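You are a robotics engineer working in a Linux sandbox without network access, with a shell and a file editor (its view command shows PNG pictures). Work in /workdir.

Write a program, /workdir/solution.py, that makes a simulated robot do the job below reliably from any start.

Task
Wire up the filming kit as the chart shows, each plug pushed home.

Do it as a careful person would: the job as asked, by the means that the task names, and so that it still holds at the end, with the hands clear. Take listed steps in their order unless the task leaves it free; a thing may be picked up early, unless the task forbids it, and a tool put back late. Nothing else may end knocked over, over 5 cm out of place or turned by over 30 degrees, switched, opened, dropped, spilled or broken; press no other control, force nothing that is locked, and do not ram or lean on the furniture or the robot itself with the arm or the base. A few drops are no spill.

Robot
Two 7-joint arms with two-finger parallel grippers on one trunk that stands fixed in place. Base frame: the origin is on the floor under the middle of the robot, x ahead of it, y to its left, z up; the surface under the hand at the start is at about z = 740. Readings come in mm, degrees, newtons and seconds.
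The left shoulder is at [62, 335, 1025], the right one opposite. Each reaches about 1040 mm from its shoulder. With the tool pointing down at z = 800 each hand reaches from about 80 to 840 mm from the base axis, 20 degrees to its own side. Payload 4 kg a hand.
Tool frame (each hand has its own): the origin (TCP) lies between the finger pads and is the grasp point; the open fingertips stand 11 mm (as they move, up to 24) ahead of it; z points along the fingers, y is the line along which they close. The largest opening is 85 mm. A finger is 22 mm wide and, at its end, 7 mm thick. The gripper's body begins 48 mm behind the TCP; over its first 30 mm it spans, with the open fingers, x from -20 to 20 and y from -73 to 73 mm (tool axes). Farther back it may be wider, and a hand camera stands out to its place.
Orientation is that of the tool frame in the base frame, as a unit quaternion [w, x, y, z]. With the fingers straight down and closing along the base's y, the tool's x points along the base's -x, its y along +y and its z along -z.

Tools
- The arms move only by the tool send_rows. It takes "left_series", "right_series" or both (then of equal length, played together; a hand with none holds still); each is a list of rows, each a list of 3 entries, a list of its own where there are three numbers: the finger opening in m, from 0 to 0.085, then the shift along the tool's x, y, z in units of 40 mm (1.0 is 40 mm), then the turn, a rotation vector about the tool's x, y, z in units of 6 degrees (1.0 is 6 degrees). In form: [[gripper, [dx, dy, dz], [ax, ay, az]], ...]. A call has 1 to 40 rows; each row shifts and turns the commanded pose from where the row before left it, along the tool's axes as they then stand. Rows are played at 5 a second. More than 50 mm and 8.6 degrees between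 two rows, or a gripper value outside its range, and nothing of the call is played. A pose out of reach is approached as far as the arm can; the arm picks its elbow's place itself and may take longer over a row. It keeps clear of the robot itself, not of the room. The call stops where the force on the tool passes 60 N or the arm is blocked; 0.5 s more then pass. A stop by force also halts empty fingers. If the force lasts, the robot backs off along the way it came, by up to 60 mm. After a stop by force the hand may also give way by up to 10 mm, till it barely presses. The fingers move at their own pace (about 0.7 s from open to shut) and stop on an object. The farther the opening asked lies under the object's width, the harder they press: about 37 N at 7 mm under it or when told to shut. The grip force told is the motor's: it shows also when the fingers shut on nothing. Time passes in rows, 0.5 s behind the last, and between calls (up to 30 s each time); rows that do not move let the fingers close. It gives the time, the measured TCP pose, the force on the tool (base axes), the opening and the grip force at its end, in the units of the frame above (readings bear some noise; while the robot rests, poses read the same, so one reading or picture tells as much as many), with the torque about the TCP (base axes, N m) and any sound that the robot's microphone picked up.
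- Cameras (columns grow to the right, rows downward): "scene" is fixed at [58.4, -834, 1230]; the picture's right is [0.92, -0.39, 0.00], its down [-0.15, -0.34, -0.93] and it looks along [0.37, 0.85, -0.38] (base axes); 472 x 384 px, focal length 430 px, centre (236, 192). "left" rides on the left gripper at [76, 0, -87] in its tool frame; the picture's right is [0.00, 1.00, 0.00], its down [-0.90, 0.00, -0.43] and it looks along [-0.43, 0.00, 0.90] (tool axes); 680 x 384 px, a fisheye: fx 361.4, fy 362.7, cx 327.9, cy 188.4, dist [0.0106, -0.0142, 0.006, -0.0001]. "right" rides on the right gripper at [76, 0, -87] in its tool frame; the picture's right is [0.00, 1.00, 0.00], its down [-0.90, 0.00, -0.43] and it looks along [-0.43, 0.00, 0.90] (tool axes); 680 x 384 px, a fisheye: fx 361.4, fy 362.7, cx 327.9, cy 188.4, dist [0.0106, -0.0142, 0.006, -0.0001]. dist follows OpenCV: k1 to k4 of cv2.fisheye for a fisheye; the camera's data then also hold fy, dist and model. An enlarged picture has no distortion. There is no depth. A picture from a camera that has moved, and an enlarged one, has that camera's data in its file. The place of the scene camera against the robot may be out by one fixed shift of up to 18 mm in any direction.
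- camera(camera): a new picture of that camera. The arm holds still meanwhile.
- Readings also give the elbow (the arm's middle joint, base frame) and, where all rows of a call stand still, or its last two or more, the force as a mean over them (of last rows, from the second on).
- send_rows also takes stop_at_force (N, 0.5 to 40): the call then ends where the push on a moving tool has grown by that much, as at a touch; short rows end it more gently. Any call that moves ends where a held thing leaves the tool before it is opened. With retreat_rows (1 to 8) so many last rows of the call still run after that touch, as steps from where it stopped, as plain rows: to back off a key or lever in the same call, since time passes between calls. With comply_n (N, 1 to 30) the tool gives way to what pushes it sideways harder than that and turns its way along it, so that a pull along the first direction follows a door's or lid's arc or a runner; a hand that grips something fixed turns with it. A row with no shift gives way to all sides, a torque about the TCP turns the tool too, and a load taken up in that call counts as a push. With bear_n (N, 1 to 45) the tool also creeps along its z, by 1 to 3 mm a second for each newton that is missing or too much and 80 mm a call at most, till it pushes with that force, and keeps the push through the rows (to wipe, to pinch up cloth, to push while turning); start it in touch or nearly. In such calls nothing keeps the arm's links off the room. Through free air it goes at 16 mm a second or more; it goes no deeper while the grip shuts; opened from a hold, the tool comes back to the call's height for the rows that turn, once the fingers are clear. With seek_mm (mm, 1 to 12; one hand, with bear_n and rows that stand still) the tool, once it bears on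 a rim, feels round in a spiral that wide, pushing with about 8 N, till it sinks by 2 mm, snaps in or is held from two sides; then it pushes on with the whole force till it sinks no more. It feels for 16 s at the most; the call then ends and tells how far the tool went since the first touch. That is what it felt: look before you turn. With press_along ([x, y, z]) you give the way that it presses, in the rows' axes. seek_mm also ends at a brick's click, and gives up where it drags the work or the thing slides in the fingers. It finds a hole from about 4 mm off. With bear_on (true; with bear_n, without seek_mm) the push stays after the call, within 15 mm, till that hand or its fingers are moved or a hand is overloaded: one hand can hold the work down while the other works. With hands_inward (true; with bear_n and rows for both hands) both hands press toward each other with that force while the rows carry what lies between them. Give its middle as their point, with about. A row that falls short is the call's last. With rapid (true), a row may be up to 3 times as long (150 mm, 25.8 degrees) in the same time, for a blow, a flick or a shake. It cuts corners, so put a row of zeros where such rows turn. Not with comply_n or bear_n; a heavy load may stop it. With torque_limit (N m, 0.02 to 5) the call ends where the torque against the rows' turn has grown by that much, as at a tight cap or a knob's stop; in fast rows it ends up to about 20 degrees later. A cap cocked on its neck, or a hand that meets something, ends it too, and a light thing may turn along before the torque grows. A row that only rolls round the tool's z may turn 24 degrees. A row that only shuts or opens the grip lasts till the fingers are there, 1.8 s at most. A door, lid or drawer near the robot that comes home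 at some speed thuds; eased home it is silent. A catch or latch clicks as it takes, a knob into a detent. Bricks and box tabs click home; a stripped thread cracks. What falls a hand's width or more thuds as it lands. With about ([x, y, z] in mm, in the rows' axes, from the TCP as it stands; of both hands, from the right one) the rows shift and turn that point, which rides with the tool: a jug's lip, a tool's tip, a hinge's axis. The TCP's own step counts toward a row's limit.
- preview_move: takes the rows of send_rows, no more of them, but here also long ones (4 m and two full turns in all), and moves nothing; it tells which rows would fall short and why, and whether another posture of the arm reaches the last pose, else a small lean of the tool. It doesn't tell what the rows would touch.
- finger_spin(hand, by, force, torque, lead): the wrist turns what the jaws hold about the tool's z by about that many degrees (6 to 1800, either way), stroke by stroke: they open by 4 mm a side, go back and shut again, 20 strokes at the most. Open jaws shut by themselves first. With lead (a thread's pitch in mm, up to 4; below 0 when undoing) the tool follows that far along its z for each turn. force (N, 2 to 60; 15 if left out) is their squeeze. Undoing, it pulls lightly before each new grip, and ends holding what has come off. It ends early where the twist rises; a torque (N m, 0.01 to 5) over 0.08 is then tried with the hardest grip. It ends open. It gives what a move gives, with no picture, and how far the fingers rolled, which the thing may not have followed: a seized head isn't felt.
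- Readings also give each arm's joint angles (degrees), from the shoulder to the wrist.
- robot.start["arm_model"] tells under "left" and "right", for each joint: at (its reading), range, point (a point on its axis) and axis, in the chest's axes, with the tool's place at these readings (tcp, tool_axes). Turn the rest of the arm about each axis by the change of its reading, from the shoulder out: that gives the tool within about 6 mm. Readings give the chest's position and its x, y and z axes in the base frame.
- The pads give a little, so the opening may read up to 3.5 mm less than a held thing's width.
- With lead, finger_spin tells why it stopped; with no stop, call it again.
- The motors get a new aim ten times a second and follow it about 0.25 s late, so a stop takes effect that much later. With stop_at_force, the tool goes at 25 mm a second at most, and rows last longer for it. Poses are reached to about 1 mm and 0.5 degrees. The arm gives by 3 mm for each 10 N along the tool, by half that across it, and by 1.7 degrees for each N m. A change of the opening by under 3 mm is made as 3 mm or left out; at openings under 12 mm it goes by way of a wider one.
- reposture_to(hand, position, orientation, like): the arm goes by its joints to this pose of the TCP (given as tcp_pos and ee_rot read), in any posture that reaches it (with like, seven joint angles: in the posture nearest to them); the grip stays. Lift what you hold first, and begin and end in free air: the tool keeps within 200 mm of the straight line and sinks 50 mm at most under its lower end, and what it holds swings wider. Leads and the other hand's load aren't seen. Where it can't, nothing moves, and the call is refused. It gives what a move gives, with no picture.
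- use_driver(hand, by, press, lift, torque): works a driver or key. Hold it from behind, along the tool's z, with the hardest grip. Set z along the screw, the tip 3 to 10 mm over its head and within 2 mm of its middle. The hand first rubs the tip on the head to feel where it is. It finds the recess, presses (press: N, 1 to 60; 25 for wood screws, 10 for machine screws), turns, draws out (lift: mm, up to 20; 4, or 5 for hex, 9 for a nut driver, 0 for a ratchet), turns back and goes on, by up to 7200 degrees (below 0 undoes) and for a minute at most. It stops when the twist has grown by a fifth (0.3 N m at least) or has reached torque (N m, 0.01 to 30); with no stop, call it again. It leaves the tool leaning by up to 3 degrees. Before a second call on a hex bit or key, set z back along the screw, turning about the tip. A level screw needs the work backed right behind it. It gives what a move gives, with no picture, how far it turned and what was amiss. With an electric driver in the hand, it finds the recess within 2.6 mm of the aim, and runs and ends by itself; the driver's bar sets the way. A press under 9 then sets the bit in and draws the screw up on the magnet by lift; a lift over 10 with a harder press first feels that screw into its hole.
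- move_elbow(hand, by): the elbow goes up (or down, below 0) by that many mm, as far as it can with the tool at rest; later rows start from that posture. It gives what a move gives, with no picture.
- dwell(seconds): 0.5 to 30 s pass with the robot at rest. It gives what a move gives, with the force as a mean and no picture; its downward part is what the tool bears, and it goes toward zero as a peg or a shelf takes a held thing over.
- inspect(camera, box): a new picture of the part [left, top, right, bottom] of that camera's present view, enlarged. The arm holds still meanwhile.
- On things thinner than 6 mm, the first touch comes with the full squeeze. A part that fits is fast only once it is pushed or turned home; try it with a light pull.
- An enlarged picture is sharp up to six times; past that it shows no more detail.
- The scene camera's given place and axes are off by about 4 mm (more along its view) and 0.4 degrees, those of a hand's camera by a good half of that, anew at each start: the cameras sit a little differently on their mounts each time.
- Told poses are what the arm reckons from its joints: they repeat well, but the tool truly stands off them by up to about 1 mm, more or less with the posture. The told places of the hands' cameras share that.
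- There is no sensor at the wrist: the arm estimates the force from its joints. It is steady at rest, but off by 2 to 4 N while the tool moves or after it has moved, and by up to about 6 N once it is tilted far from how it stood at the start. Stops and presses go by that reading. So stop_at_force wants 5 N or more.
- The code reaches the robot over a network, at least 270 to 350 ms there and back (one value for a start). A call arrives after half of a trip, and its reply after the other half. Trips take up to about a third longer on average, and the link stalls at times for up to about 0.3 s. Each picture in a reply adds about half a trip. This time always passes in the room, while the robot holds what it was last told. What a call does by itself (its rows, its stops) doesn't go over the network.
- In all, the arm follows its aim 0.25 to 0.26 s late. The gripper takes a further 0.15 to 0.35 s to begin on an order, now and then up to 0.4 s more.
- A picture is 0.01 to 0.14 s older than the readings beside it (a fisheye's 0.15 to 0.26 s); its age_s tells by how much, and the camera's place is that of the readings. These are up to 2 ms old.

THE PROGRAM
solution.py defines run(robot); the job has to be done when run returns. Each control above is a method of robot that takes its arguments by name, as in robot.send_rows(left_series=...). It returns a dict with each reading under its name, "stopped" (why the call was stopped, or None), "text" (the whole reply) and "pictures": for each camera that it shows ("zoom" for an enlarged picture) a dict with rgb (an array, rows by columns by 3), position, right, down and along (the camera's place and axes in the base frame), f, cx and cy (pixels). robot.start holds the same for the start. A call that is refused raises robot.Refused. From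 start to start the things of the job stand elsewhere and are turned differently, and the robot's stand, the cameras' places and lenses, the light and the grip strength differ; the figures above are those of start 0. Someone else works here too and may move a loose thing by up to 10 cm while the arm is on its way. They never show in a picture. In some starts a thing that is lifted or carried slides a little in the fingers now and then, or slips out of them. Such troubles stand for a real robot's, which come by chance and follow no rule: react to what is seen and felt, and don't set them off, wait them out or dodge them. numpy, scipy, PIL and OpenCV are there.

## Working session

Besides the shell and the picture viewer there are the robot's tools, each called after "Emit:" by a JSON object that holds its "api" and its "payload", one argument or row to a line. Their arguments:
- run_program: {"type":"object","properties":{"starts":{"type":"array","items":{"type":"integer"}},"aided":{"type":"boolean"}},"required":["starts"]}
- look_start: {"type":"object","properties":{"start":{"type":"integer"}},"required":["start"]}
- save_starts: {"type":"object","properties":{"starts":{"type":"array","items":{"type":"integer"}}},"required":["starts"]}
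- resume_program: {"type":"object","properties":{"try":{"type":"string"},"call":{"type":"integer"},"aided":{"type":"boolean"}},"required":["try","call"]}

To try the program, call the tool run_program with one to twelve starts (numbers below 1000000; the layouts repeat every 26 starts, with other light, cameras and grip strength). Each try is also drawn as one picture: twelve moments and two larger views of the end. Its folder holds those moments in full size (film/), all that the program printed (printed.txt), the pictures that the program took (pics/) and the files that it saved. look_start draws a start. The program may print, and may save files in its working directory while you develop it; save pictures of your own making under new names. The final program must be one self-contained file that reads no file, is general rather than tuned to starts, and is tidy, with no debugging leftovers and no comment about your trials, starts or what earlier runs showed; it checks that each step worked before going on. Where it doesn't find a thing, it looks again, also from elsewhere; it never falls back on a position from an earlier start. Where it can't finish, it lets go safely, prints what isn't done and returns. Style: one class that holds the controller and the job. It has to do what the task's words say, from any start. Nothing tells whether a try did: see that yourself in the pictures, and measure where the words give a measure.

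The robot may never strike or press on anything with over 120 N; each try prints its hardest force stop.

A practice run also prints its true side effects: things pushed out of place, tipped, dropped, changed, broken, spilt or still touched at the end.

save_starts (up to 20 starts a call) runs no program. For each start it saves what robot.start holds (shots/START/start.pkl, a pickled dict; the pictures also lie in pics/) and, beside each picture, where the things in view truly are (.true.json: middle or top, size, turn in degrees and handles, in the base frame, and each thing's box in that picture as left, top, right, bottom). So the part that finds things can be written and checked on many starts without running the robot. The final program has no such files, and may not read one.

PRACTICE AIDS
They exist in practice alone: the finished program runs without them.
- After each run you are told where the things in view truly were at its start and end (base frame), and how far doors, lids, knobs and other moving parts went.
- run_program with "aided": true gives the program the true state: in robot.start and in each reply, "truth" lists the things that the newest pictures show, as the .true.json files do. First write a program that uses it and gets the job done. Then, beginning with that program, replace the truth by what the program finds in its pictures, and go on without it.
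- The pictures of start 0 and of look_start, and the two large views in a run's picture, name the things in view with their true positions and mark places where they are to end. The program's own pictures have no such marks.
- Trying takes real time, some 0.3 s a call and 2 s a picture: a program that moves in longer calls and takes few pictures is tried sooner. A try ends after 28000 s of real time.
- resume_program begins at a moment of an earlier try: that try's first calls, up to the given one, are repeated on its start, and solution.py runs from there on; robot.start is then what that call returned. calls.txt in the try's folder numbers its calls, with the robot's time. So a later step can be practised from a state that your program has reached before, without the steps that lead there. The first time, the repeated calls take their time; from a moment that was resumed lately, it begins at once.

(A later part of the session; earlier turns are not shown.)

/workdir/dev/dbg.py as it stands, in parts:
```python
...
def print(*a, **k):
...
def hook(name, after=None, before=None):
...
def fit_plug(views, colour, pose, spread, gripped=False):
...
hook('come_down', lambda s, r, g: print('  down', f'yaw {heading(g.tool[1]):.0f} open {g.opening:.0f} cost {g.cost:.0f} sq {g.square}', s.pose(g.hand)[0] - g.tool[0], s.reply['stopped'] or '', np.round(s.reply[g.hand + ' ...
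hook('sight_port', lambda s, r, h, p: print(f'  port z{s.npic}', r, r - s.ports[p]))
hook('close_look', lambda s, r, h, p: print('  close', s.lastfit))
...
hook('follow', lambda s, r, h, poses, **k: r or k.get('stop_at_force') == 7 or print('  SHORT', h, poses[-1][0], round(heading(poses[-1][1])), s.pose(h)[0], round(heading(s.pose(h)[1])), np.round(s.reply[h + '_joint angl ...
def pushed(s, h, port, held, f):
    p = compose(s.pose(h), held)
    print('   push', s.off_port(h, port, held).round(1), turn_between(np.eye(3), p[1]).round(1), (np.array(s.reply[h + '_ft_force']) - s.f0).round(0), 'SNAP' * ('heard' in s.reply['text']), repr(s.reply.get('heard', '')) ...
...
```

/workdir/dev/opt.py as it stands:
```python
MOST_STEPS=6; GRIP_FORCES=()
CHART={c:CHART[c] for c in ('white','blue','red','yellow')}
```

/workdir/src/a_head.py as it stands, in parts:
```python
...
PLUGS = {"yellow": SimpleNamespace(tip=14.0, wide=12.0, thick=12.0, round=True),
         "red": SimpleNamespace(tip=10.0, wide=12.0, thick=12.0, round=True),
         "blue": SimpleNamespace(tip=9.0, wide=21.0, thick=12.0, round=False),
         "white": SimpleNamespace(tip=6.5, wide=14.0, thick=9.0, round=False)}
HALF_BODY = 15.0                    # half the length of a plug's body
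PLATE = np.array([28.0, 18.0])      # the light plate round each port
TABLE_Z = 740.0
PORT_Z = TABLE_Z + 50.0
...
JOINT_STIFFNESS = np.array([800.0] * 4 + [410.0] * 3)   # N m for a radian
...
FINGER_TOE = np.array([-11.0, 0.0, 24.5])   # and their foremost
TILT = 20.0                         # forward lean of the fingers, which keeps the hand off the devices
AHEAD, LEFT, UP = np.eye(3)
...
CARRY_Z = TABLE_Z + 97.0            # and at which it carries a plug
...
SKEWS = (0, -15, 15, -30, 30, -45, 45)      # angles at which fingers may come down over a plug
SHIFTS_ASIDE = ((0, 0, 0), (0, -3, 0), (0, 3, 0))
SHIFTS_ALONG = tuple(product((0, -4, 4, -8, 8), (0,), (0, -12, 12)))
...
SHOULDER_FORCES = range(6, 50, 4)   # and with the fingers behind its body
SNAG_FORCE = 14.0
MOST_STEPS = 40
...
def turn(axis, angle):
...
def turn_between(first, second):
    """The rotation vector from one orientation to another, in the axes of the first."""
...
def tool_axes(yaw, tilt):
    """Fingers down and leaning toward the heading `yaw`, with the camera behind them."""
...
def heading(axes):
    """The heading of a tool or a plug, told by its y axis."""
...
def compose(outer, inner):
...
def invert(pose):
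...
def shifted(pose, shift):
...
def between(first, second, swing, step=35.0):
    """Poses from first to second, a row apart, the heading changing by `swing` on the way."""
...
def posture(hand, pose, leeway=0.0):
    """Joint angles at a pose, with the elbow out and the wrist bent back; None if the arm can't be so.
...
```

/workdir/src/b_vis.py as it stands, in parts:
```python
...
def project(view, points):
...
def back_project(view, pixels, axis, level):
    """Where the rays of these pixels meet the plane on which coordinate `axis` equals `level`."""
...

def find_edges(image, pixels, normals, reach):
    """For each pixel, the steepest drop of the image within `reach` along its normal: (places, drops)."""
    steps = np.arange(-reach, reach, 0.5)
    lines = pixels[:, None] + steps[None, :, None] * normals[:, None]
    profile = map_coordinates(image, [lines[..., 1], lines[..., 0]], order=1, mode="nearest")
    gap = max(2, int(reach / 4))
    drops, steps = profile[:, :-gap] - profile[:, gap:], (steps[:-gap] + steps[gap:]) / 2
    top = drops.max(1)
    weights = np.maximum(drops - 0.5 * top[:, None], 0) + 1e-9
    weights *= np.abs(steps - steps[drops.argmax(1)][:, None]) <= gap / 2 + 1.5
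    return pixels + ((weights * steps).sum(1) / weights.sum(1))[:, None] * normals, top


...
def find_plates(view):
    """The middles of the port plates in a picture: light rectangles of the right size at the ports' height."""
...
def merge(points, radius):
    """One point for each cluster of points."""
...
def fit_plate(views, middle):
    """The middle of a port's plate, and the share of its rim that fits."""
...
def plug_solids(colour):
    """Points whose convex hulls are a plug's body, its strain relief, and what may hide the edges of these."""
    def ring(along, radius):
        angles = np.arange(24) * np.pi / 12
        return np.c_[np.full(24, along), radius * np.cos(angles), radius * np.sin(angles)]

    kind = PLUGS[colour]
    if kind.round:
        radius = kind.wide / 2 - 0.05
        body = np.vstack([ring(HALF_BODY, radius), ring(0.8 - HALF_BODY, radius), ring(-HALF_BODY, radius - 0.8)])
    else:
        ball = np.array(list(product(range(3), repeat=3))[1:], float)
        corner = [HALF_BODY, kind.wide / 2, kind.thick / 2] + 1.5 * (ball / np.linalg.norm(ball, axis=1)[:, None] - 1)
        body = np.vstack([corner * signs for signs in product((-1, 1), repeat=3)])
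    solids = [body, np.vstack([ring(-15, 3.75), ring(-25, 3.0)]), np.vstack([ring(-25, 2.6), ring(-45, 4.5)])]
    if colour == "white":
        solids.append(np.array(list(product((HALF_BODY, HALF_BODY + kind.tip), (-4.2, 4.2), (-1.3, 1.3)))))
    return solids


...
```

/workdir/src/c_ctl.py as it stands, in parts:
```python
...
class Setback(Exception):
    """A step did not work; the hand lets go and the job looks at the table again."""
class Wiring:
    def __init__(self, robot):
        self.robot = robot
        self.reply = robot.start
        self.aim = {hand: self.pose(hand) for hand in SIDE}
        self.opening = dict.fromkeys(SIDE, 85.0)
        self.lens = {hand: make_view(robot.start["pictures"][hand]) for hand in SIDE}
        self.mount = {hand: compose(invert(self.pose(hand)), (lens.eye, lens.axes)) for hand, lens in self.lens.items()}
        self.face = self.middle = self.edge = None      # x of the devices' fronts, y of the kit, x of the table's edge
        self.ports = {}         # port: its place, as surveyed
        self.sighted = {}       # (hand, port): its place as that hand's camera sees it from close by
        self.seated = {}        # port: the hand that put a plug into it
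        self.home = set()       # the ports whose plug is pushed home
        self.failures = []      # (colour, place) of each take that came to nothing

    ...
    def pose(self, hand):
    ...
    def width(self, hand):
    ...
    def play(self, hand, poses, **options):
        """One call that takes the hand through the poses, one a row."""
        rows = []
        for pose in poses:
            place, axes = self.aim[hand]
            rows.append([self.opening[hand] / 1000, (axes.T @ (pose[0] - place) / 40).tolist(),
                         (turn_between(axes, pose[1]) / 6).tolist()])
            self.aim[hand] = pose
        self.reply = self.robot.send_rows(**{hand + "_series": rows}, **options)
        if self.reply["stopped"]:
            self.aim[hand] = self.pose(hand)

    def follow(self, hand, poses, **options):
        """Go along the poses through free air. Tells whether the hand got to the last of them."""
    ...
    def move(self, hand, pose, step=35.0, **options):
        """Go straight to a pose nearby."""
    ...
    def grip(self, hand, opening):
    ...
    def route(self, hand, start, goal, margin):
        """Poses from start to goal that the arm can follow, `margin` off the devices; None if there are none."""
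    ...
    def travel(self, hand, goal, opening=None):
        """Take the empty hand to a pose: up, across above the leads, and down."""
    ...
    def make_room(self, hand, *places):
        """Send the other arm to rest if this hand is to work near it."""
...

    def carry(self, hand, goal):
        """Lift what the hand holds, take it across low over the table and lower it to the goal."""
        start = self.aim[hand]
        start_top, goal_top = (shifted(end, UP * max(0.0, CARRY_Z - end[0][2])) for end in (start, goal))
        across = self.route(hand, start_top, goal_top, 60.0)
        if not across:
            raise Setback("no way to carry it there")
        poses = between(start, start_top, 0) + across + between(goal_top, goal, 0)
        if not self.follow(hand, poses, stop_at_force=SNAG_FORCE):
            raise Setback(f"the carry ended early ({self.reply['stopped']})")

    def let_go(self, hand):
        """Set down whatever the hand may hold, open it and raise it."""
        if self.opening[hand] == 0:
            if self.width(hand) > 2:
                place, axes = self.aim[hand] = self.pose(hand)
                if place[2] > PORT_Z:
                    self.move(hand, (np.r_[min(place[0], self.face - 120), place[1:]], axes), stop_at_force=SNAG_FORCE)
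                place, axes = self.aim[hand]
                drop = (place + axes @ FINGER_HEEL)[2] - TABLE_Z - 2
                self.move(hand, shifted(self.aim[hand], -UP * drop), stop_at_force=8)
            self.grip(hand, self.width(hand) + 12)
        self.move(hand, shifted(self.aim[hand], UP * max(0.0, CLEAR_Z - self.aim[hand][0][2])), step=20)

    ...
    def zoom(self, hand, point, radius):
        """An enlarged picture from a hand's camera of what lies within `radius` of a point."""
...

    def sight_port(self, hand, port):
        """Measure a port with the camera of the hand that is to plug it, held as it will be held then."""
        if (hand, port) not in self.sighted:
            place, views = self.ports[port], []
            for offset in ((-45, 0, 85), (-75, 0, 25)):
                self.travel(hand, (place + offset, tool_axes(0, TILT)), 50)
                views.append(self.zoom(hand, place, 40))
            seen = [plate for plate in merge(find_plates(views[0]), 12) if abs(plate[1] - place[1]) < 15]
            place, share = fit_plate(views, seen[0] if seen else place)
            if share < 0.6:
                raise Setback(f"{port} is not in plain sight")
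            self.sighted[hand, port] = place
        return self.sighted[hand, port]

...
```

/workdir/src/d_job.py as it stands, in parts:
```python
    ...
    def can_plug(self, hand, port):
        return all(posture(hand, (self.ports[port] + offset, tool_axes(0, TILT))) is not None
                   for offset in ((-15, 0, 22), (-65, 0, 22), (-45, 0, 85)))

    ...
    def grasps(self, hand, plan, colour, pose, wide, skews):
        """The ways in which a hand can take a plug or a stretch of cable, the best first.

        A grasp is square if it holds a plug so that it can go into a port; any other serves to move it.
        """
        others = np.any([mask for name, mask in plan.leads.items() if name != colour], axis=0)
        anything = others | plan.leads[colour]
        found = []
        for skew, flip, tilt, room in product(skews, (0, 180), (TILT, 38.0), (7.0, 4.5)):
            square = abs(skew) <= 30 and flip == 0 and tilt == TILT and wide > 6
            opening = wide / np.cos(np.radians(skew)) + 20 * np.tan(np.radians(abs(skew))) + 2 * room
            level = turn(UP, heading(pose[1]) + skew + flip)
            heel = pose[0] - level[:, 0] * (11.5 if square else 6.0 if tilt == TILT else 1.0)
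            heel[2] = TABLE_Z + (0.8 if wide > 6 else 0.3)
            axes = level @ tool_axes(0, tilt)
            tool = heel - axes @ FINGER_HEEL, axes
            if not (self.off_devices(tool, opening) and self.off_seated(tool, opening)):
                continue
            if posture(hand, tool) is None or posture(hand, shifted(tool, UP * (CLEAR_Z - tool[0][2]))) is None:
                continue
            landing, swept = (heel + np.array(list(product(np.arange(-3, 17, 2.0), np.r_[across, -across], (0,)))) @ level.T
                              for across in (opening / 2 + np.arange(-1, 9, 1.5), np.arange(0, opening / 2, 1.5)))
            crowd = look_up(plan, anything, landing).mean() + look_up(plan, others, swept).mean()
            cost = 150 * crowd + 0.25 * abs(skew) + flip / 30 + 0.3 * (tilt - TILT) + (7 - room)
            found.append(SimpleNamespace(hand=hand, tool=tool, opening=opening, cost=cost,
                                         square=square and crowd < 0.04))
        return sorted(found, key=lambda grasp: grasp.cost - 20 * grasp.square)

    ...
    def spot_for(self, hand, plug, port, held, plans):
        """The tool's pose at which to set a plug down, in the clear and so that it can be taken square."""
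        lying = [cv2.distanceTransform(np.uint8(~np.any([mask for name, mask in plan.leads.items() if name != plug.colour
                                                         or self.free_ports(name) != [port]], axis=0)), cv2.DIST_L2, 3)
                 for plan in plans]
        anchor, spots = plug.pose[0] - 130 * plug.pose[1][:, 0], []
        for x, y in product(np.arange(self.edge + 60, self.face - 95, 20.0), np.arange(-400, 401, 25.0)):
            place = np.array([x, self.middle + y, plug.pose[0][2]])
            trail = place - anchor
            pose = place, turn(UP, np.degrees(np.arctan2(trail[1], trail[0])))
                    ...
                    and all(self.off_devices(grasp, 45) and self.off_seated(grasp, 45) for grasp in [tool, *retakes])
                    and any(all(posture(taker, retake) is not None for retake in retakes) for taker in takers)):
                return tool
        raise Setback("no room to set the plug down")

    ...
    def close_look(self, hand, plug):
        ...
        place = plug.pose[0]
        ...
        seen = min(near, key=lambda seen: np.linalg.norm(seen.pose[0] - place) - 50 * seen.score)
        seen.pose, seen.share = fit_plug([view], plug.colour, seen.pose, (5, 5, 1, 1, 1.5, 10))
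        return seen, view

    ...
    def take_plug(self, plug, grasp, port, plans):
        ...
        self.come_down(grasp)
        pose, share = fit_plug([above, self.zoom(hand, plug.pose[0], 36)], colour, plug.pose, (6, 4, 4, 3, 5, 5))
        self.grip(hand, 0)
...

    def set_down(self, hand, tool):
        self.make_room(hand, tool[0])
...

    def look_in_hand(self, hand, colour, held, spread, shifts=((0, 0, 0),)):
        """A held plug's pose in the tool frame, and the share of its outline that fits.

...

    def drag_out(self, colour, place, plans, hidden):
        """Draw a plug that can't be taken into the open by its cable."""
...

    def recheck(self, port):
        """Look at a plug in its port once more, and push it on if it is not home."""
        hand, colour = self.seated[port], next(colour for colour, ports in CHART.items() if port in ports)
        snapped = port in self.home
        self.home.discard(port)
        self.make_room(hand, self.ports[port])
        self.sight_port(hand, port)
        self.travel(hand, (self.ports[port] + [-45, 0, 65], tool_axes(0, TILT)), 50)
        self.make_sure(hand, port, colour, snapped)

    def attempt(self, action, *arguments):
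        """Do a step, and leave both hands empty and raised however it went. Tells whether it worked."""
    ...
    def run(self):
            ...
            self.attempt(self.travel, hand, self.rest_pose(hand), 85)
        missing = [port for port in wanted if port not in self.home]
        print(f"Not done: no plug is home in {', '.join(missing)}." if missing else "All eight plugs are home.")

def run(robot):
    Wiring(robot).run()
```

View /workdir/v/a.png

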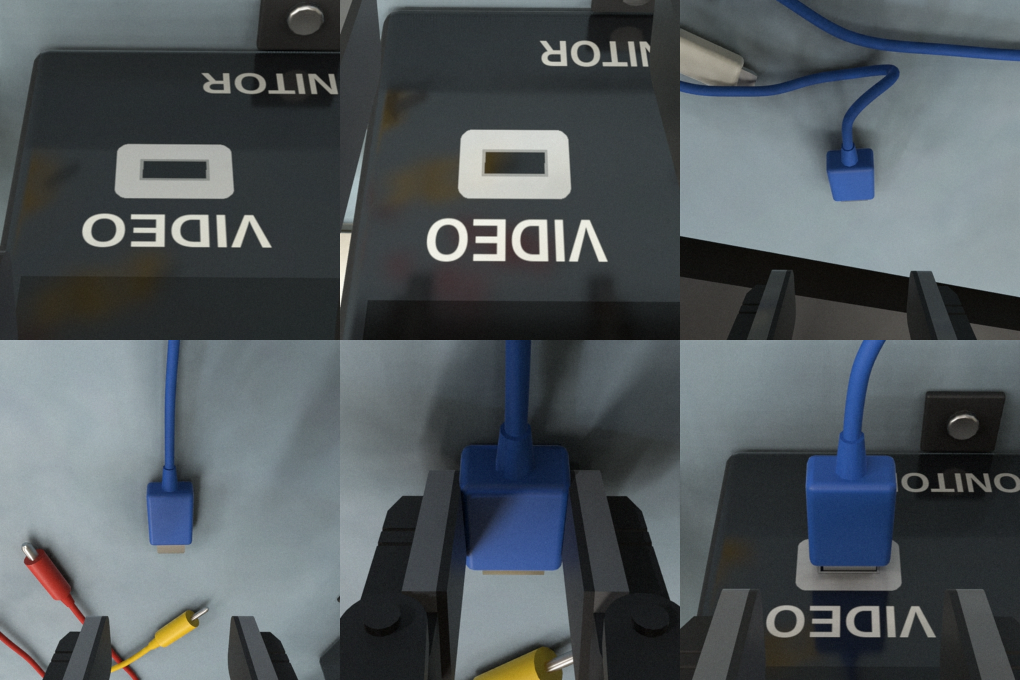

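```bash
cd /workdir; cat > src/e_plug.py <<'E'
    # ------------------------------------------------------------ plugging

    def tool_for(self, hand, port, held, gap):
        """The tool's pose that holds the plug in line with a port, its body `gap` short of the plate."""
        return compose((self.sighted[hand, port] - AHEAD * (HALF_BODY + gap), np.eye(3)), invert(held))

    def give(self, hand):
        """How far the tool yields, in mm and degrees about the base axes, for each newton that it pushes ahead."""
        model, chest = self.robot.start["arm_model"][hand], np.array(self.robot.start["chest axes"]).T
        spin, shift, axes, points = chest, np.array(self.robot.start["chest position"]), [], []
        for at, now, point, axis in zip(model["at"], self.reply[hand + "_joint angles"], model["point"], model["axis"]):
            axes.append(spin @ axis)
            points.append(spin @ point + shift)
            spin = spin @ turn(axis, now - at)
            shift = points[-1] - spin @ point
        place, tool = self.pose(hand)
        torques = np.einsum("ij,ij->i", np.cross(place + tool[:, 2] * 23 - points, -AHEAD), axes) / 1000
        yields = np.array(axes) * (torques / JOINT_STIFFNESS)[:, None]
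        linear = np.cross(yields, place - points).sum(0) - 0.05 * AHEAD - 0.27 * tool[:, 2] * tool[0, 2]
        return linear, np.degrees(yields.sum(0) + 0.008 * np.cross(tool[:, 2] * 0.023, -AHEAD))

    def line_up(self, hand, tool):
        """Come up to a pose from behind. Gives the aim that keeps the tool on that line, in spite of the arm's sag."""
        self.move(hand, shifted(tool, -9 * AHEAD), step=6)
        line = tool
        for left in (4, 2, 0):
            self.play(hand, between(self.aim[hand], shifted(line, -left * AHEAD), 0, 2))
            line = shifted(line, (tool[0] - self.pose(hand)[0]) * [0, 0.7, 0.7])
        return line

    def push(self, hand, line, forces, limit):
        """Push ahead along a line, with the next of the forces whenever the tool sticks. Gives the x it came to.

        It ends after a plug's snap or at x = limit. The aim leads the tool by as much as the arm gives under the
        force, which keeps the push straight.
        """
        linear, angular = self.give(hand)
        reached, forces = self.pose(hand)[0][0], list(forces)
        while forces and reached < limit and not self.snapped and not self.reply["stopped"]:
            before = reached
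            for _ in range(2):
                pressing = np.r_[reached, line[0][1:]] - linear * forces[0], turn(angular, -forces[0]) @ line[1]
                self.play(hand, between(self.aim[hand], pressing, 0, 2) + [pressing] * 2)
                reached = self.pose(hand)[0][0]
                self.pushed(hand, forces[0])
                if not self.snapped:
                    break
            if reached - before < 0.7:
                forces.pop(0)
        return reached

    def ease_off(self, hand):
        self.play(hand, between(self.aim[hand], self.pose(hand), 0, 5))

    def plug_in(self, hand, colour, port, held):
        """Put a plug that is held before its port into it, and push it home."""
        tip = PLUGS[colour].tip
        self.snapped = False
        for aside in AIMS:
            aimed = compose(held, (np.array([0, *aside]), np.eye(3)))
            home = self.tool_for(hand, port, aimed, 0)[0][0]
            line = self.line_up(hand, self.tool_for(hand, port, aimed, tip + 3))
            touched = self.push(hand, line, (3, 6, 9), home + 5)
            reached = self.push(hand, line, (12, 15, 18), home + 5)
            if self.snapped or reached > touched + 0.6 or reached > home - tip + 7:
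                break
            # The tip rests on the plate. That tells how far from the camera the plug really is.
            ray = held[0] - self.mount[hand][0]
            held = shifted(held, ray * (home - tip - reached) / (line[1] @ ray)[0])
            self.ease_off(hand)
        else:
            del self.sighted[hand, port]
            raise Setback(f"the plug did not find the opening of {port}")
        reached = self.push(hand, line, GRIP_FORCES, home + 3)
        self.ease_off(hand)
        self.seated[port] = SimpleNamespace(hand=hand, colour=colour, y=self.pose(hand)[0][1], home=self.snapped)
        if not self.snapped:
            self.push_from_behind(port, max(home - reached, 4))
        self.make_sure(port)

    def push_from_behind(self, port, gap):
        """Take a plug that stands out of its port by the strain relief, and push on the back of its body."""
        seat, axes = self.seated[port], tool_axes(0, TILT)
        hand, plate = seat.hand, self.sighted[seat.hand, port][0]
        self.snapped = False
        for back in (4, 8, 12):
            toe = np.array([plate - gap - 2 * HALF_BODY - back, seat.y, PORT_Z - 2])
            line = toe - axes @ FINGER_TOE, axes
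            self.grip(hand, PLUGS[seat.colour].wide + 8)
            self.move(hand, line, step=8)
            self.grip(hand, RELIEF + 1.5)
            if self.width(hand) < RELIEF + 2.8:
                limit = line[0][0] + back + gap + 8
                self.push(hand, line, (3, 6), limit)
                self.grip(hand, 0)
                self.push(hand, line, SHOULDER_FORCES, limit)
                self.ease_off(hand)
                break
        seat.home = self.snapped

    def make_sure(self, port):
        """Let go of a plug and see that it is home in its port; if it stands out, push it on."""
        seat = self.seated[port]
        for pushes in range(3):
            self.grip(seat.hand, PLUGS[seat.colour].wide + 14)
            self.move(seat.hand, self.port_view(self.sighted[seat.hand, port] - AHEAD * HALF_BODY), step=12)
            gap = self.gap_at(seat.hand, port, seat.colour)
            if gap is None:
                del self.seated[port]
                raise Setback(f"no {seat.colour} plug shows in {port}")
            seat.home = gap < (2.5 if seat.home else 1.5 if pushes else -np.inf)
            if seat.home:
                return
            if pushes < 2:
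                self.push_from_behind(port, max(gap, 0))
        raise Setback(f"the {seat.colour} plug does not go home in {port}")
E
python3 - <<'P'
s=open('/workdir/src/a_head.py').read()
s=s.replace('''HALF_BODY = 15.0                    # half the length of a plug's body
''','''HALF_BODY = 15.0                    # half the length of a plug's body
RELIEF = 7.5                        # the thickness of the strain relief behind it
''')
old=s[s.index("SHIFTS_ASIDE"):s.index("SNAG_FORCE = ")]
s=s.replace(old,'''SHIFTS_ASIDE = ((0, 0, 0), (0, -3, 0), (0, 3, 0), (4, 0, 0), (-4, 0, 0))    # along, aside and in pitch: where a
SHIFTS_ALONG = tuple(product((0, -4, 4, -8, 8), (0,), (0, -12, 12)))        # held plug is sought in a picture
AIMS = ((0, 0), (0, 0), (0, 2), (0, -2), (2, 0), (-2, 0))   # where a plug feels for the opening, aside and up
GRIP_FORCES = (21, 24, 27)          # the hardest pushes on a plug held by its body
SHOULDER_FORCES = range(10, 50, 4)  # and with the fingers behind its body
''')
open('/workdir/src/a_head.py','w').write(s)

s=open('/workdir/src/b_vis.py').read()
s=s.replace('''def find_edges(''','''def at_level(view, point, level):
    """A point moved along its ray to a known height, since one picture tells distances only roughly."""
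    return back_project(view, project(view, point), 2, level)


def find_edges(''')
s=s.replace("ring(-15, 3.75)","ring(-15, RELIEF / 2)")
open('/workdir/src/b_vis.py','w').write(s)

s=open('/workdir/src/c_ctl.py').read()
s=s.replace('''        self.seated = {}        # port: the hand that put a plug into it
        self.home = set()       # the ports whose plug is pushed home
''','''        self.seated = {}        # port: the plug in it (its colour, the hand, where that held it, whether it is home)
        self.snapped = False    # whether a plug was heard to snap in
''')
s=s.replace('''        if self.reply["stopped"]:
            self.aim[hand] = self.pose(hand)

    def follow''','''        self.snapped |= "snap" in (self.reply.get("heard") or "")
        if self.reply["stopped"]:
            self.aim[hand] = self.pose(hand)

    def follow''')
old=s[s.index("    def carry("):s.index("    def let_go(")]
s=s.replace(old,'''    def carry_route(self, hand, goal):
        """Poses that lift what the hand holds, take it across low over the table and lower it; None if there are none."""
        start = self.aim[hand]
        start_top, goal_top = (shifted(end, UP * max(0.0, CARRY_Z - end[0][2])) for end in (start, goal))
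        across = self.route(hand, start_top, goal_top, 60.0)
        return across and between(start, start_top, 0) + across + between(goal_top, goal, 0)

    def carry(self, hand, goal):
        poses = self.carry_route(hand, goal)
        if not poses:
            raise Setback("no way to carry it there")
        if not self.follow(hand, poses, stop_at_force=SNAG_FORCE):
            raise Setback(f"the carry ended early ({self.reply['stopped']})")

''')
old=s[s.index("    def sight_port("):]
s=s.replace(old,'''    def port_view(self, place):
        """The tool's pose from which the camera sees a place along the same ray as it sees a held plug.

        The errors of the camera's mount then shift port and plug alike, and cancel.
        """
        return place + [-40, 0, 43], tool_axes(0, TILT)

    def sight_port(self, hand, port):
        """Measure a port with the camera of the hand that is to plug it."""
        if (hand, port) not in self.sighted:
            place = self.ports[port]
            self.travel(hand, self.port_view(place), 50)
            view = self.zoom(hand, place, 36)
            seen = [plate for plate in merge(find_plates(view), 12) if abs(plate[1] - place[1]) < 15]
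            place, share = fit_plate([view], seen[0] if seen else place)
            if share < 0.6:
                raise Setback(f"{port} is not in plain sight")
            self.sighted[hand, port] = at_level(view, place, PORT_Z)

    def gap_at(self, hand, port, colour):
        """How far the plug in a port stands off its plate; None if no plug shows there."""
        home = self.sighted[hand, port] - AHEAD * HALF_BODY
        view = self.zoom(hand, home - AHEAD * 5, 42)
        (place, axes), share = max((fit_plug([view], colour, (home - AHEAD * gap, np.eye(3)), (4, 2, 3, 1, 2, 4))
                                    for gap in (0, 5, 10)), key=lambda fit: fit[1])
        if share < 0.45:
            return None
        return self.sighted[hand, port][0] - at_level(view, place + axes[:, 0] * HALF_BODY, PORT_Z)[0]
''')
open('/workdir/src/c_ctl.py','w').write(s)

s=open('/workdir/src/d_job.py').read()
s=s.replace("(11.5 if square else","(13.0 if square else")
s=s.replace('''        seen.pose, seen.share = fit_plug([view], plug.colour, seen.pose, (5, 5, 1, 1, 1.5, 10))
''','''        place, axes = fit_plug([view], plug.colour, seen.pose, (5, 5, 3, 1, 2, 10))[0]
        seen.pose = at_level(view, place, seen.pose[0][2]), axes
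''')
old=s[s.index("        pose, share = fit_plug([above, self.zoom(hand, plug.pose[0], 36)]"):s.index("    def set_down(")]
new='''        (place, axes), share = fit_plug([above, self.zoom(hand, plug.pose[0], 36)], colour, plug.pose, (6, 4, 4, 3, 5, 5))
        self.grip(hand, 0)
        if self.width(hand) < 0.5 * kind.thick:
            raise Setback("the fingers shut on nothing")
        tool, aligned = self.pose(hand), self.holds(hand, colour)
        yaw = heading(axes) + aligned * ((heading(tool[1]) - heading(axes) + 90) % 180 - 90)
        pitch = -np.degrees(np.arcsin(axes[2, 0]))
        if abs(pitch) < 6 and place[2] < plug.pose[0][2] + 4:
            place[2], pitch = plug.pose[0][2], 0.0
        held = compose(invert(tool), (place, turn(UP, yaw) @ turn(LEFT, pitch)))
        if grasp.square and aligned and share > 0.35 and (hand, port) in self.sighted:
            seen, share = self.look_in_hand(hand, colour, held, SHIFTS_ASIDE)
            held = (seen[0] if share > 0.45 else held[0]), held[1]
            before_port = self.tool_for(hand, port, held, kind.tip + 25)
            if share > 0.45 and self.can_push(held) and self.carry_route(hand, before_port):
                self.carry(hand, before_port)
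                self.plug_in(hand, colour, port, self.check_hold(hand, colour, held, seen))
                return
        self.failures.append((colour, plug.pose[0]))
        self.set_down(hand, self.spot_for(hand, plug, port, held, plans))

    def holds(self, hand, colour):
        """Whether the fingers lie flat on the sides of a plug's body."""
        return abs(self.width(hand) - PLUGS[colour].wide + 0.5) < 2.5

    def can_push(self, held):
        """Whether a plug stands far enough out of the fingers, and at such an angle that the hand clears the devices."""
        place, axes = invert(held)
        return (place + axes @ FINGER_TOE)[0] < HALF_BODY + 2 and 12 < np.degrees(np.arcsin(axes[0, 2])) < 45

'''
s=s.replace(old,new)
old=s[s.index("    def look_in_hand("):s.index("    def drag_out(")]
new='''    def look_in_hand(self, hand, colour, held, shifts):
        """A held plug's pose in the tool frame, sought at some shifts from `held`; and the share of it that fits."""
        tool = self.pose(hand)
        place, axes = expected = compose(tool, held)
        view = self.zoom(hand, place - 2 * axes[:, 0], 34)
        guesses = [compose(expected, (np.array([along, aside, 0]), turn(LEFT, pitch))) for along, aside, pitch in shifts]
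        seen, share = max((fit_plug([view], colour, guess, (3, 3, 3, 1, 3, 2), gripped=True) for guess in guesses),
                          key=lambda fit: fit[1])
        return compose(invert(tool), (at_level(view, seen[0], place[2]), seen[1])), share

    def check_hold(self, hand, colour, held, seen):
        """The pose of a carried plug in the tool frame: `held`, moved by as much as it has slid since it was `seen`."""
        for shifts in (SHIFTS_ASIDE[:1], SHIFTS_ALONG):
            now, share = self.look_in_hand(hand, colour, seen, shifts)
            if share > 0.6:
                break
        held = now[0], held[1] @ turn(LEFT, turn_between(seen[1], now[1])[1])
        if not (share > 0.45 and self.holds(hand, colour) and self.can_push(held)):
            raise Setback("the plug has slid too far in the fingers")
        return held

'''
s=s.replace(old,new)
s=s.replace('''                    and any(all(posture(taker, retake) is not None for retake in retakes) for taker in takers)):
''','''                    and any(all(posture(taker, retake) is not None for retake in retakes) for taker in takers)
                    and self.carry_route(hand, shifted(tool, UP * 25))):
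''')
old=s[s.index("    def recheck("):s.index("    def attempt(")]
new='''    def recheck(self, port):
        """Look at a plug in its port once more, and push it on if it is not home."""
        hand = self.seated[port].hand
        self.make_room(hand, self.ports[port])
        self.travel(hand, self.port_view(self.sighted[hand, port] - AHEAD * HALF_BODY), 40)
        self.make_sure(port)

'''
s=s.replace(old,new)
s=s.replace("missing = [port for port in wanted if port not in self.home]","missing = [port for port in wanted if port not in self.seated or not self.seated[port].home]")
s=s.replace("for offset in ((-15, 0, 22), (-65, 0, 22), (-45, 0, 85)))","for offset in ((-15, 0, 22), (-65, 0, 22), (-55, 0, 90)))")
open('/workdir/src/d_job.py','w').write(s)

s=open('/workdir/dev/dbg.py').read()
old=s[s.index("def pushed("):s.index("def run(robot):")]
s=s.replace(old,'''def pushed(s, h, f):
    print('   push', (s.pose(h)[0] - s.ref).round(1), (np.array(s.reply[h + '_ft_force']) - s.f0).round(0), 'SNAP' * ('heard' in s.reply['text']), f, s.reply['stopped'] or '')
Wiring.pushed = pushed
def lined(s, r, h, tool):
    s.f0 = np.array(s.reply[h + '_ft_force']); s.ref = tool[0] + AHEAD * (s.tip + 3); print('   lined', s.pose(h)[0] - s.ref, r[0] - tool[0])
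hook('line_up', lined)
hook('plug_in', before=lambda s, h, c, p, held: setattr(s, 'tip', PLUGS[c].tip))
hook('push_from_behind', lambda s, r, p, gap: print('   behind end w', s.width(s.seated[p].hand)), lambda s, p, gap: print('   behind', round(gap, 1)))
hook('let_go', before=lambda s, h: s.opening[h] == 0 and print('  let_go', s.pose(h)[0], s.width(h)))
''')
s=s.replace("print(f'  port z{s.npic}', r, r - s.ports[p])","print(f'  port z{s.npic}', s.sighted[h, p], s.sighted[h, p] - s.ports[p])")
open('/workdir/dev/dbg.py','w').write(s)
P
cat > dev/pp.py <<'E'
import sys,re
for f in sys.argv[1:]:
    cur='';print('==',f.split('/')[1]);prev=None
    for l in open(f):
        n=[[float(x) for x in g.split()] for g in re.findall(r'\[([^\]]*)\]',l)] if ' push ' in l or ' lined ' in l else 0
        if ' lined ' in l: cur+=f" L";prev=None
        elif ' behind ' in l and 'end' not in l: cur+=' B';prev=None
        elif ' push ' in l:
            F=-n[1][0]
            if prev is None or abs(F-prev)>=4 or 'SNAP' in l: cur+=f" {n[0][0]:.1f}:{F:.0f}"+'!'*('SNAP' in l); prev=F
            last=n
        elif ' gap ' in l:
            if cur: print(cur,'->',' '.join(l.split()[2:])); cur=''
        elif 'Setback' in l or 'Error' in l: print(cur,l.strip()[:150]); cur=''
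E
./build.sh dev/dbg.py dev/opt.py; python3 -c "import solution"
```

```text
1204 lines
```

Emit:
{"api": "run_program", "payload": {
  "starts": [0,8,10,13,14,16],
  "aided": true
}}

```text
start 0: the program ran to its end; ended at 455 s after 201 calls; force stops 0; side effects: none; picture: runs/013_start0/film.png
truly, at the start (base frame, mm): red lead middle [367.0, -380.0, 744.0]; red plug middle [259.0, -297.0, 746.0], turned 43.0 degrees; red plug middle [295.0, -263.0, 746.0], turned 37.0 degrees; white lead middle [388.0, 201.0, 744.0]; white plug middle [289.0, 108.0, 744.0], turned 150.0 degrees; white plug middle [341.0, 71.0, 745.0], turned 148.0 degrees; blue lead middle [392.0, 130.0, 744.0]; blue plug middle [383.0, -9.0, 746.0], turned -170.0 degrees; blue plug middle [443.0, 2.0, 746.0], turned -173.0 degrees; yellow lead middle [417.0, -354.0, 744.0]; yellow plug middle [402.0, -214.0, 746.0], turned -5.0 degrees; yellow plug middle [461.0, -221.0, 746.0], turned -7.0 degrees; wiring chart middle [769.0, -164.0, 873.0], turned -94.0 degrees
truly, at the end (base frame, mm): red lead middle [326.0, -409.0, 743.0]; red plug middle [244.0, -310.0, 746.0], turned -134.0 degrees; red plug middle [280.0, -280.0, 746.0], turned -163.0 degrees; white lead middle [345.0, -13.0, 753.0]; white plug middle [359.0, -48.0, 748.0], turned 31.0 degrees; white plug middle [482.0, 55.0, 789.0], turned -91.0 degrees; blue lead middle [371.0, -137.0, 765.0]; blue plug middle [484.0, -240.0, 790.0], turned -90.0 degrees; blue plug middle [484.0, -130.0, 790.0], turned -90.0 degrees; yellow lead middle [395.0, -380.0, 745.0]; yellow plug middle [318.0, -273.0, 747.0], turned -2.0 degrees; yellow plug middle [460.0, -221.0, 746.0], turned -9.0 degrees
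OWER, LIGHT POWER, BATTERY LIGHT, CAMERA MIC, RECEIVER OUT.

start 8: the program ran to its end; ended at 439 s after 199 calls; force stops 0; side effects: none; picture: runs/013_start8/film.png
truly, at the start (base frame, mm): red lead middle [303.0, -229.0, 743.0]; red plug middle [337.0, -95.0, 746.0], turned -27.0 degrees; red plug middle [391.0, -122.0, 746.0], turned -27.0 degrees; white lead middle [303.0, 178.0, 743.0]; white plug middle [275.0, 44.0, 744.0], turned -179.0 degrees; white plug middle [335.0, 44.0, 744.0], turned -179.0 degrees; blue lead middle [440.0, 151.0, 743.0]; blue plug middle [407.0, 17.0, 746.0], turned 179.0 degrees; blue plug middle [467.0, 15.0, 746.0], turned 179.0 degrees; yellow lead middle [440.0, -396.0, 743.0]; yellow plug middle [378.0, -283.0, 746.0], turned 33.0 degrees; yellow plug middle [428.0, -251.0, 746.0], turned 33.0 degrees; wiring chart middle [772.0, -58.0, 873.0], turned -90.0 degrees
truly, at the end (base frame, mm): red lead middle [301.0, -233.0, 743.0]; red plug middle [362.0, -124.0, 746.0], turned -51.0 degrees; red plug middle [391.0, -122.0, 746.0], turned -27.0 degrees; white lead middle [360.0, -34.0, 766.0]; white plug middle [483.0, -60.0, 790.0], turned -90.0 degrees; white plug middle [483.0, 55.0, 790.0], turned -90.0 degrees; blue lead middle [362.0, -100.0, 757.0]; blue plug middle [484.0, -240.0, 789.0], turned -90.0 degrees; blue plug middle [474.0, 18.0, 746.0], turned -87.0 degrees; yellow lead middle [395.0, -129.0, 743.0]; yellow plug middle [333.0, -263.0, 746.0], turned 134.0 degrees; yellow plug middle [302.0, -66.0, 747.0], turned -7.0 degrees
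IDEO, LIGHT POWER, BATTERY LIGHT, CAMERA MIC, RECEIVER OUT.

start 10: the program ran to its end; ended at 476 s after 215 calls; force stops 0; side effects: none; picture: runs/013_start10/film.png
truly, at the start (base frame, mm): red lead middle [278.0, -292.0, 743.0]; red plug middle [244.0, -158.0, 746.0], turned 2.0 degrees; red plug middle [304.0, -157.0, 746.0], turned 2.0 degrees; white lead middle [241.0, 131.0, 742.0]; white plug middle [288.0, 3.0, 744.0], turned -147.0 degrees; white plug middle [339.0, 35.0, 744.0], turned -147.0 degrees; blue lead middle [445.0, 292.0, 743.0]; blue plug middle [386.0, 176.0, 746.0], turned 154.0 degrees; blue plug middle [440.0, 150.0, 746.0], turned 154.0 degrees; yellow lead middle [451.0, -179.0, 743.0]; yellow plug middle [411.0, -52.0, 746.0], turned 17.0 degrees; yellow plug middle [469.0, -35.0, 746.0], turned 17.0 degrees
truly, at the end (base frame, mm): red lead middle [363.0, 100.0, 762.0]; red plug middle [485.0, 265.0, 790.0], turned -90.0 degrees; red plug middle [338.0, -124.0, 746.0], turned -140.0 degrees; white lead middle [355.0, 150.0, 761.0]; white plug middle [483.0, 90.0, 790.0], turned -90.0 degrees; white plug middle [483.0, 205.0, 790.0], turned -90.0 degrees; blue lead middle [422.0, 65.0, 757.0]; blue plug middle [294.0, 135.0, 746.0], turned 69.0 degrees; blue plug middle [484.0, 20.0, 791.0], turned -90.0 degrees; yellow lead middle [378.0, -152.0, 748.0]; yellow plug middle [333.0, -11.0, 746.0], turned 19.0 degrees; yellow plug middle [471.0, -34.0, 746.0], turned -10.0 degrees
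ome in CAMERA VIDEO, LIGHT POWER, CAMERA MIC, RECEIVER OUT.

start 13: the program ran to its end; ended at 419 s after 194 calls; force stops 0; side effects: none; picture: runs/013_start13/film.png
truly, at the start (base frame, mm): red lead middle [313.0, -223.0, 744.0]; red plug middle [251.0, -97.0, 746.0], turned 15.0 degrees; red plug middle [311.0, -85.0, 746.0], turned 13.0 degrees; white lead middle [235.0, 170.0, 742.0]; white plug middle [272.0, 39.0, 744.0], turned -152.0 degrees; white plug middle [325.0, 67.0, 744.0], turned -152.0 degrees; blue lead middle [464.0, 210.0, 743.0]; blue plug middle [434.0, 104.0, 746.0], turned 144.0 degrees; blue plug middle [482.0, 69.0, 746.0], turned 144.0 degrees; yellow lead middle [371.0, -272.0, 744.0]; yellow plug middle [357.0, -132.0, 746.0], turned -6.0 degrees; yellow plug middle [417.0, -138.0, 746.0], turned -7.0 degrees; wiring chart middle [689.0, -84.0, 873.0], turned -94.0 degrees
truly, at the end (base frame, mm): red lead middle [310.0, -223.0, 744.0]; red plug middle [251.0, -97.0, 746.0], turned 15.0 degrees; red plug middle [311.0, -85.0, 746.0], turned 13.0 degrees; white lead middle [377.0, 41.0, 765.0]; white plug middle [483.0, 40.0, 790.0], turned -90.0 degrees; white plug middle [483.0, 155.0, 790.0], turned -89.0 degrees; blue lead middle [399.0, -8.0, 760.0]; blue plug middle [484.0, -140.0, 790.0], turned -90.0 degrees; blue plug middle [486.0, 61.0, 746.0], turned -166.0 degrees; yellow lead middle [327.0, -326.0, 754.0]; yellow plug middle [356.0, -160.0, 746.0], turned -14.0 degrees; yellow plug middle [487.0, -350.0, 790.0], turned -90.0 degrees
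e in MONITOR VIDEO, LIGHT POWER, BATTERY LIGHT, CAMERA MIC.

start 14: the program ran to its end; ended at 507 s after 232 calls; force stops 0; side effects: none; picture: runs/013_start14/film.png
truly, at the start (base frame, mm): red lead middle [250.0, -219.0, 743.0]; red plug middle [264.0, -81.0, 746.0], turned -18.0 degrees; red plug middle [321.0, -100.0, 746.0], turned -18.0 degrees; white lead middle [302.0, 191.0, 743.0]; white plug middle [271.0, 58.0, 744.0], turned 180.0 degrees; white plug middle [331.0, 57.0, 744.0], turned 180.0 degrees; blue lead middle [435.0, 319.0, 743.0]; blue plug middle [406.0, 188.0, 746.0], turned 173.0 degrees; blue plug middle [465.0, 181.0, 746.0], turned 173.0 degrees; yellow lead middle [361.0, -160.0, 743.0]; yellow plug middle [357.0, -20.0, 746.0], turned -11.0 degrees; yellow plug middle [416.0, -31.0, 746.0], turned -11.0 degrees
truly, at the end (base frame, mm): red lead middle [225.0, -208.0, 742.0]; red plug middle [264.0, -81.0, 746.0], turned -23.0 degrees; red plug middle [318.0, -102.0, 746.0], turned -39.0 degrees; white lead middle [353.0, 143.0, 767.0]; white plug middle [483.0, 90.0, 789.0], turned -90.0 degrees; white plug middle [483.0, 204.0, 789.0], turned -89.0 degrees; blue lead middle [337.0, -11.0, 756.0]; blue plug middle [484.0, -90.0, 790.0], turned -90.0 degrees; blue plug middle [387.0, 161.0, 750.0], turned -40.0 degrees; yellow lead middle [328.0, -231.0, 754.0]; yellow plug middle [358.0, -44.0, 746.0], turned -10.0 degrees; yellow plug middle [487.0, -300.0, 790.0], turned -89.0 degrees
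e in MONITOR VIDEO, LIGHT POWER, BATTERY LIGHT, CAMERA MIC.

start 16: the program ran to its end; ended at 169 s after 64 calls; force stops 4, the hardest at 74 N; side effects: fd red lead is still touched; picture: runs/013_start16/film.png
truly, at the start (base frame, mm): red lead middle [384.0, -115.0, 743.0]; red plug middle [362.0, 21.0, 746.0], turned -3.0 degrees; red plug middle [422.0, 18.0, 746.0], turned -3.0 degrees; white lead middle [352.0, 227.0, 743.0]; white plug middle [251.0, 133.0, 744.0], turned 146.0 degrees; white plug middle [301.0, 99.0, 744.0], turned 146.0 degrees; blue lead middle [468.0, 241.0, 744.0]; blue plug middle [429.0, 125.0, 746.0], turned 153.0 degrees; blue plug middle [482.0, 97.0, 746.0], turned 153.0 degrees; yellow lead middle [403.0, -258.0, 744.0]; yellow plug middle [406.0, -118.0, 746.0], turned -14.0 degrees; yellow plug middle [465.0, -131.0, 746.0], turned -13.0 degrees
truly, at the end (base frame, mm): red lead middle [422.0, 99.0, 897.0]; red plug middle [432.0, 82.0, 795.0], turned -93.0 degrees; red plug middle [483.0, 213.0, 792.0], turned -84.0 degrees; white lead middle [350.0, 226.0, 743.0]; white plug middle [251.0, 133.0, 744.0], turned 146.0 degrees; white plug middle [298.0, 99.0, 744.0], turned 147.0 degrees; blue lead middle [439.0, 171.0, 807.0]; blue plug middle [404.0, 95.0, 813.0], turned 159.0 degrees; blue plug middle [482.0, 97.0, 746.0], turned 153.0 degrees; yellow lead middle [340.0, -15.0, 743.0]; yellow plug middle [362.0, 177.0, 746.0], turned -24.0 degrees; yellow plug middle [512.0, -104.0, 746.0], turned -99.0 degrees; wiring chart middle [749.0, -20.0, 873.0], turned -106.0 degrees
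here")
<run_path>.Setback: the right arm did not get there
```

```bash
cd /workdir; python3 dev/pp.py runs/013_start*/log.txt | cut -c1-300; grep -v " push " runs/013_start16/log.txt | sed -n '4,45p' | cut -c1-210
```

```text
== 013_start0
 L -10.5:-0 -8.0:6 -7.0:12 -4.9:16 B -25.1:-1 -20.6:3 -20.6:10 -20.6:17 -16.0:14! -15.9:23 -> MONITOR VIDEO 0.51 z10 T[ 484.5 -130. 790. ] 0 90
 L -8.2:2 -3.1:6 0.3:12! -> BATTERY SCREEN 1.06 z18 T[483.8 55. 790. ] 0 90
 244 Setback: the plug has slid too far in the fingers.
 L -8.8:-1 -7.3:3 -6.1:8 -4.9:13 -3.5:17 B -29.7:1 -27.6:5 -27.5:9 -27.8:13 -27.4:21 -23.9:22! -23.5:27 -> CAMERA VIDEO 0.79 z38 T[ 484.5 -240. 791. ] 0 88
== 013_start10
 L -7.5:1 -6.2:5 -5.2:11 -3.7:16 0.4:18! -> BATTERY SCREEN 0.5 z14 T[484.8 205. 790. ] 0 90
 L -7.2:-0 -5.1:4 -4.0:10 -2.9:14 0.2:11! 0.7:18 -> MONITOR POWER 0.69 z22 T[484.8 90. 791. ] 0 88
 L -10.0:1 -7.3:7 -7.0:11 -6.0:15 -4.6:20 B -30.6:-2 -30.1:5 -30.3:10 -30.3:14 -30.2:19 -26.2:18! -26.0:24 -> MONITOR VIDEO 1.25 z30 T[484.5 20. 791. ] 0 88
 L -10.7:-1 -8.0:4 -6.9:9 -5.1:15 B -32.6:-0 -31.0:6 -31.4:11 -31.3:16 -30.7:21 -26.8:19! -26.8:23 -> BATTERY LIGHT -0.16 z41 T[485. 265. 790.] 0 89
== 013_start13
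 L -15.4:1 -10.0:5 -5.8:9 -4.5:15 -0.5:16! -0.2:20 -> RECEIVER OUT 0.71 z10 T[ 485. -350. 790.] 0 89
 L -7.5:-0 -5.4:4 -4.5:9 -3.1:13 1.2:17! -> BATTERY SCREEN 0.82 z23 T[484.8 155. 790. ] 0 89
 L -8.0:-0 -5.5:4 -5.0:8 -3.4:12 -0.1:11! 0.0:16 -> MONITOR POWER 0.67 z31 T[484.8 40. 790. ] 0 89
 L -10.7:-0 -6.2:4 -4.5:9 -3.1:15 0.7:12! 0.7:20 -> CAMERA VIDEO 0.39 z42 T[ 484.5 -140. 790. ] 0 90
== 013_start14
 L -22.3:-5 -22.3:0 -22.4:6 L -16.2:-0 -10.7:4 -6.4:8 -5.3:13 -4.3:17 B -28.7:4 -29.1:11 -26.2:13! -> RECEIVER OUT -0.81 z10 T[ 485. -300. 790.] 1 89
 L -7.8:-0 -5.0:4 -4.3:8 -3.5:13 B -28.6:-0 -26.3:6 -26.0:11 -22.4:13! -22.2:19 -> BATTERY SCREEN 0.9 z18 T[484.7 204. 789. ] 1 91
 L -7.8:1 -6.4:5 -6.2:12 -4.0:16 B -29.4:-0 -27.9:6 -27.2:14 -23.5:14! -23.4:19 -> MONITOR POWER 1.25 z26 T[484.8 90. 790. ] 0 91
 L -9.6:2 -8.2:6 -7.1:10 -5.8:14 -0.6:14! -0.4:20 -> CAMERA VIDEO 0.65 z37 T[484.5 -90. 790. ] 0 91
== 013_start16
 L -9.8:0 -5.7:4 -4.4:8 -3.4:12 0.9:12! -> BATTERY LIGHT 0.4 z10 T[485. 215. 791.] 0 88
 raise Setback(f"the {hand} arm did not get there")
 <run_path>.Setback: the right arm did not get there
== 013_start8
 L -7.2:0 -5.1:4 -4.6:8 -3.0:13 0.9:12! 1.0:17 -> BATTERY SCREEN 0.73 z15 T[484.8 55. 790. ] 0 90
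 192 Setback: the plug has slid too far in the fingers.
 L -7.8:-0 -6.3:4 -5.7:8 -4.6:14 -0.4:13! -0.4:17 -> MONITOR POWER 0.84 z31 T[484.8 -60. 790. ] 0 90
 L -9.3:0 -8.0:4 -8.0:8 -8.0:15 -7.4:21 L -9.6:-0 -7.5:6 -5.8:11 -4.9:15 B -17.8:-1 -13.4:4 -13.7:10 -13.6:14 -13.2:19 -9.7:20! -9.3:25 -> CAMERA VIDEO 0.73 z43 T[ 484.5 -240. 789. ] 0 92
38 STEP z4 (-20, 'take_plug', 'red', array([422.,  22., 746.])) edge 202.0
38   take right head 90 score 0.99 BATTERY LIGHT
48   port z5 [498.4 215.5 790. ] [-0.5 -3.8  0. ]
52   swivel 73 73
52   close z6 [422.   18.5 744.9] [86.6 -2.2  0.1] sh 0.98 T[422.  18. 746.] 87 90
60   down yaw 87 open 26 cost 0 sq True [0.7 0.4 0.6]  [ -8.  74. -76. 110. -97. -52. -13.] 70
60   stereo z7 [422.1  17.9 745.8] [86.8 -0.9 -1.1] sh 0.85 T[422.  18. 746.] 87 90
63   inhand z8 w 12.0 [-1.7 -0.8 24.4] d [-0.7 -1.5 -0. ] [-0.2 -3.5 -0. ] sh 0.79 [423.5  17.1 746. ] T[423.  18. 746.] 86 90
77   inhand z9 w 12.0 [-3.2  0.5 24.9] d [ 1.5  1.3 -0.1] [ 0.3  0.6 -0. ] sh 0.81 [450.  217.3 789.7] T[450. 216. 790.] 0 90
83    lined [-12.8  -0.4  -0.7] [ 0.  -0.1  0.4]
105   gap BATTERY LIGHT 0.4 z10 T[485. 215. 791.] 0 88
116 STEP z12 (7, 'take_plug', 'blue', array([429., 129., 746.])) edge 202.0
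116   take right head -112 score 0.87 CAMERA VIDEO
125   swivel 32 32
125   close z13 [428.8 125.1 743.8] [-117.6    0.1    0.1] sh 1.00 T[428.8 124.6 746. ] -117 90
133   down yaw -73 open 64 cost 23 sq False [-0.  -0.2  0. ]  [  47.   68.  -33.   54. -136.  -83. -151.] 31
133   stereo z14 [428.5 126.  745.1] [-117.2    0.6    0.4] sh 0.76 T[428.8 124.6 746. ] -117 90
136   set_down w 36.0 [264.6 209.3 767.9] -126
163   SHORT right [ 358.9 -249.5 1090. ] 0 [319.9  26.4 955.5] 127 [   0.   48.  -81.   96. -141.  -70.   40.] stopped in row 17 (right hand): the force on the tool passed its limit at 60 N (the readings are fr
166   SHORT right [ 319.9   26.4 1050. ] 127 [329.6  42.4 982.4] 128 [   3.   49.  -82.   88. -144.  -76.   44.] stopped in row 3 (right hand): the force on the tool passed its limit at 74 N (the readings are f
168   reposture right [355.6  30.5 981. ] 61
169   SHORT right [ 358.9 -249.5 1090. ] 0 [353.3  28.4 976.8] 114 [  -4.   51.  -83.   90. -146.  -72.   34.] stopped in row 4 (right hand): the force on the tool passed its limit at 64 N (the readings are fro
169 Traceback (most recent call last):
  File "solution.py", line 1199, in run
    try: Wiring(robot).run()
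         ~~~~~~~~~~~~~~~~~^^
  File "solution.py", line 1123, in run
    step = self.choose(self.overview(stray))
                       ~~~~~~~~~~~~~^^^^^^^
  File "solution.py", line 642, in overview
    self.travel(hand, (place, tool_axes(0, 0)), 85)
    ~~~~~~~~~~~^^^^^^^^^^^^^^^^^^^^^^^^^^^^^^^^^^^^
  File "solution.py", line 547, in travel
    raise Setback(f"the {hand} arm did not get there")
<run_path>.Setback: the right arm did not get there
```

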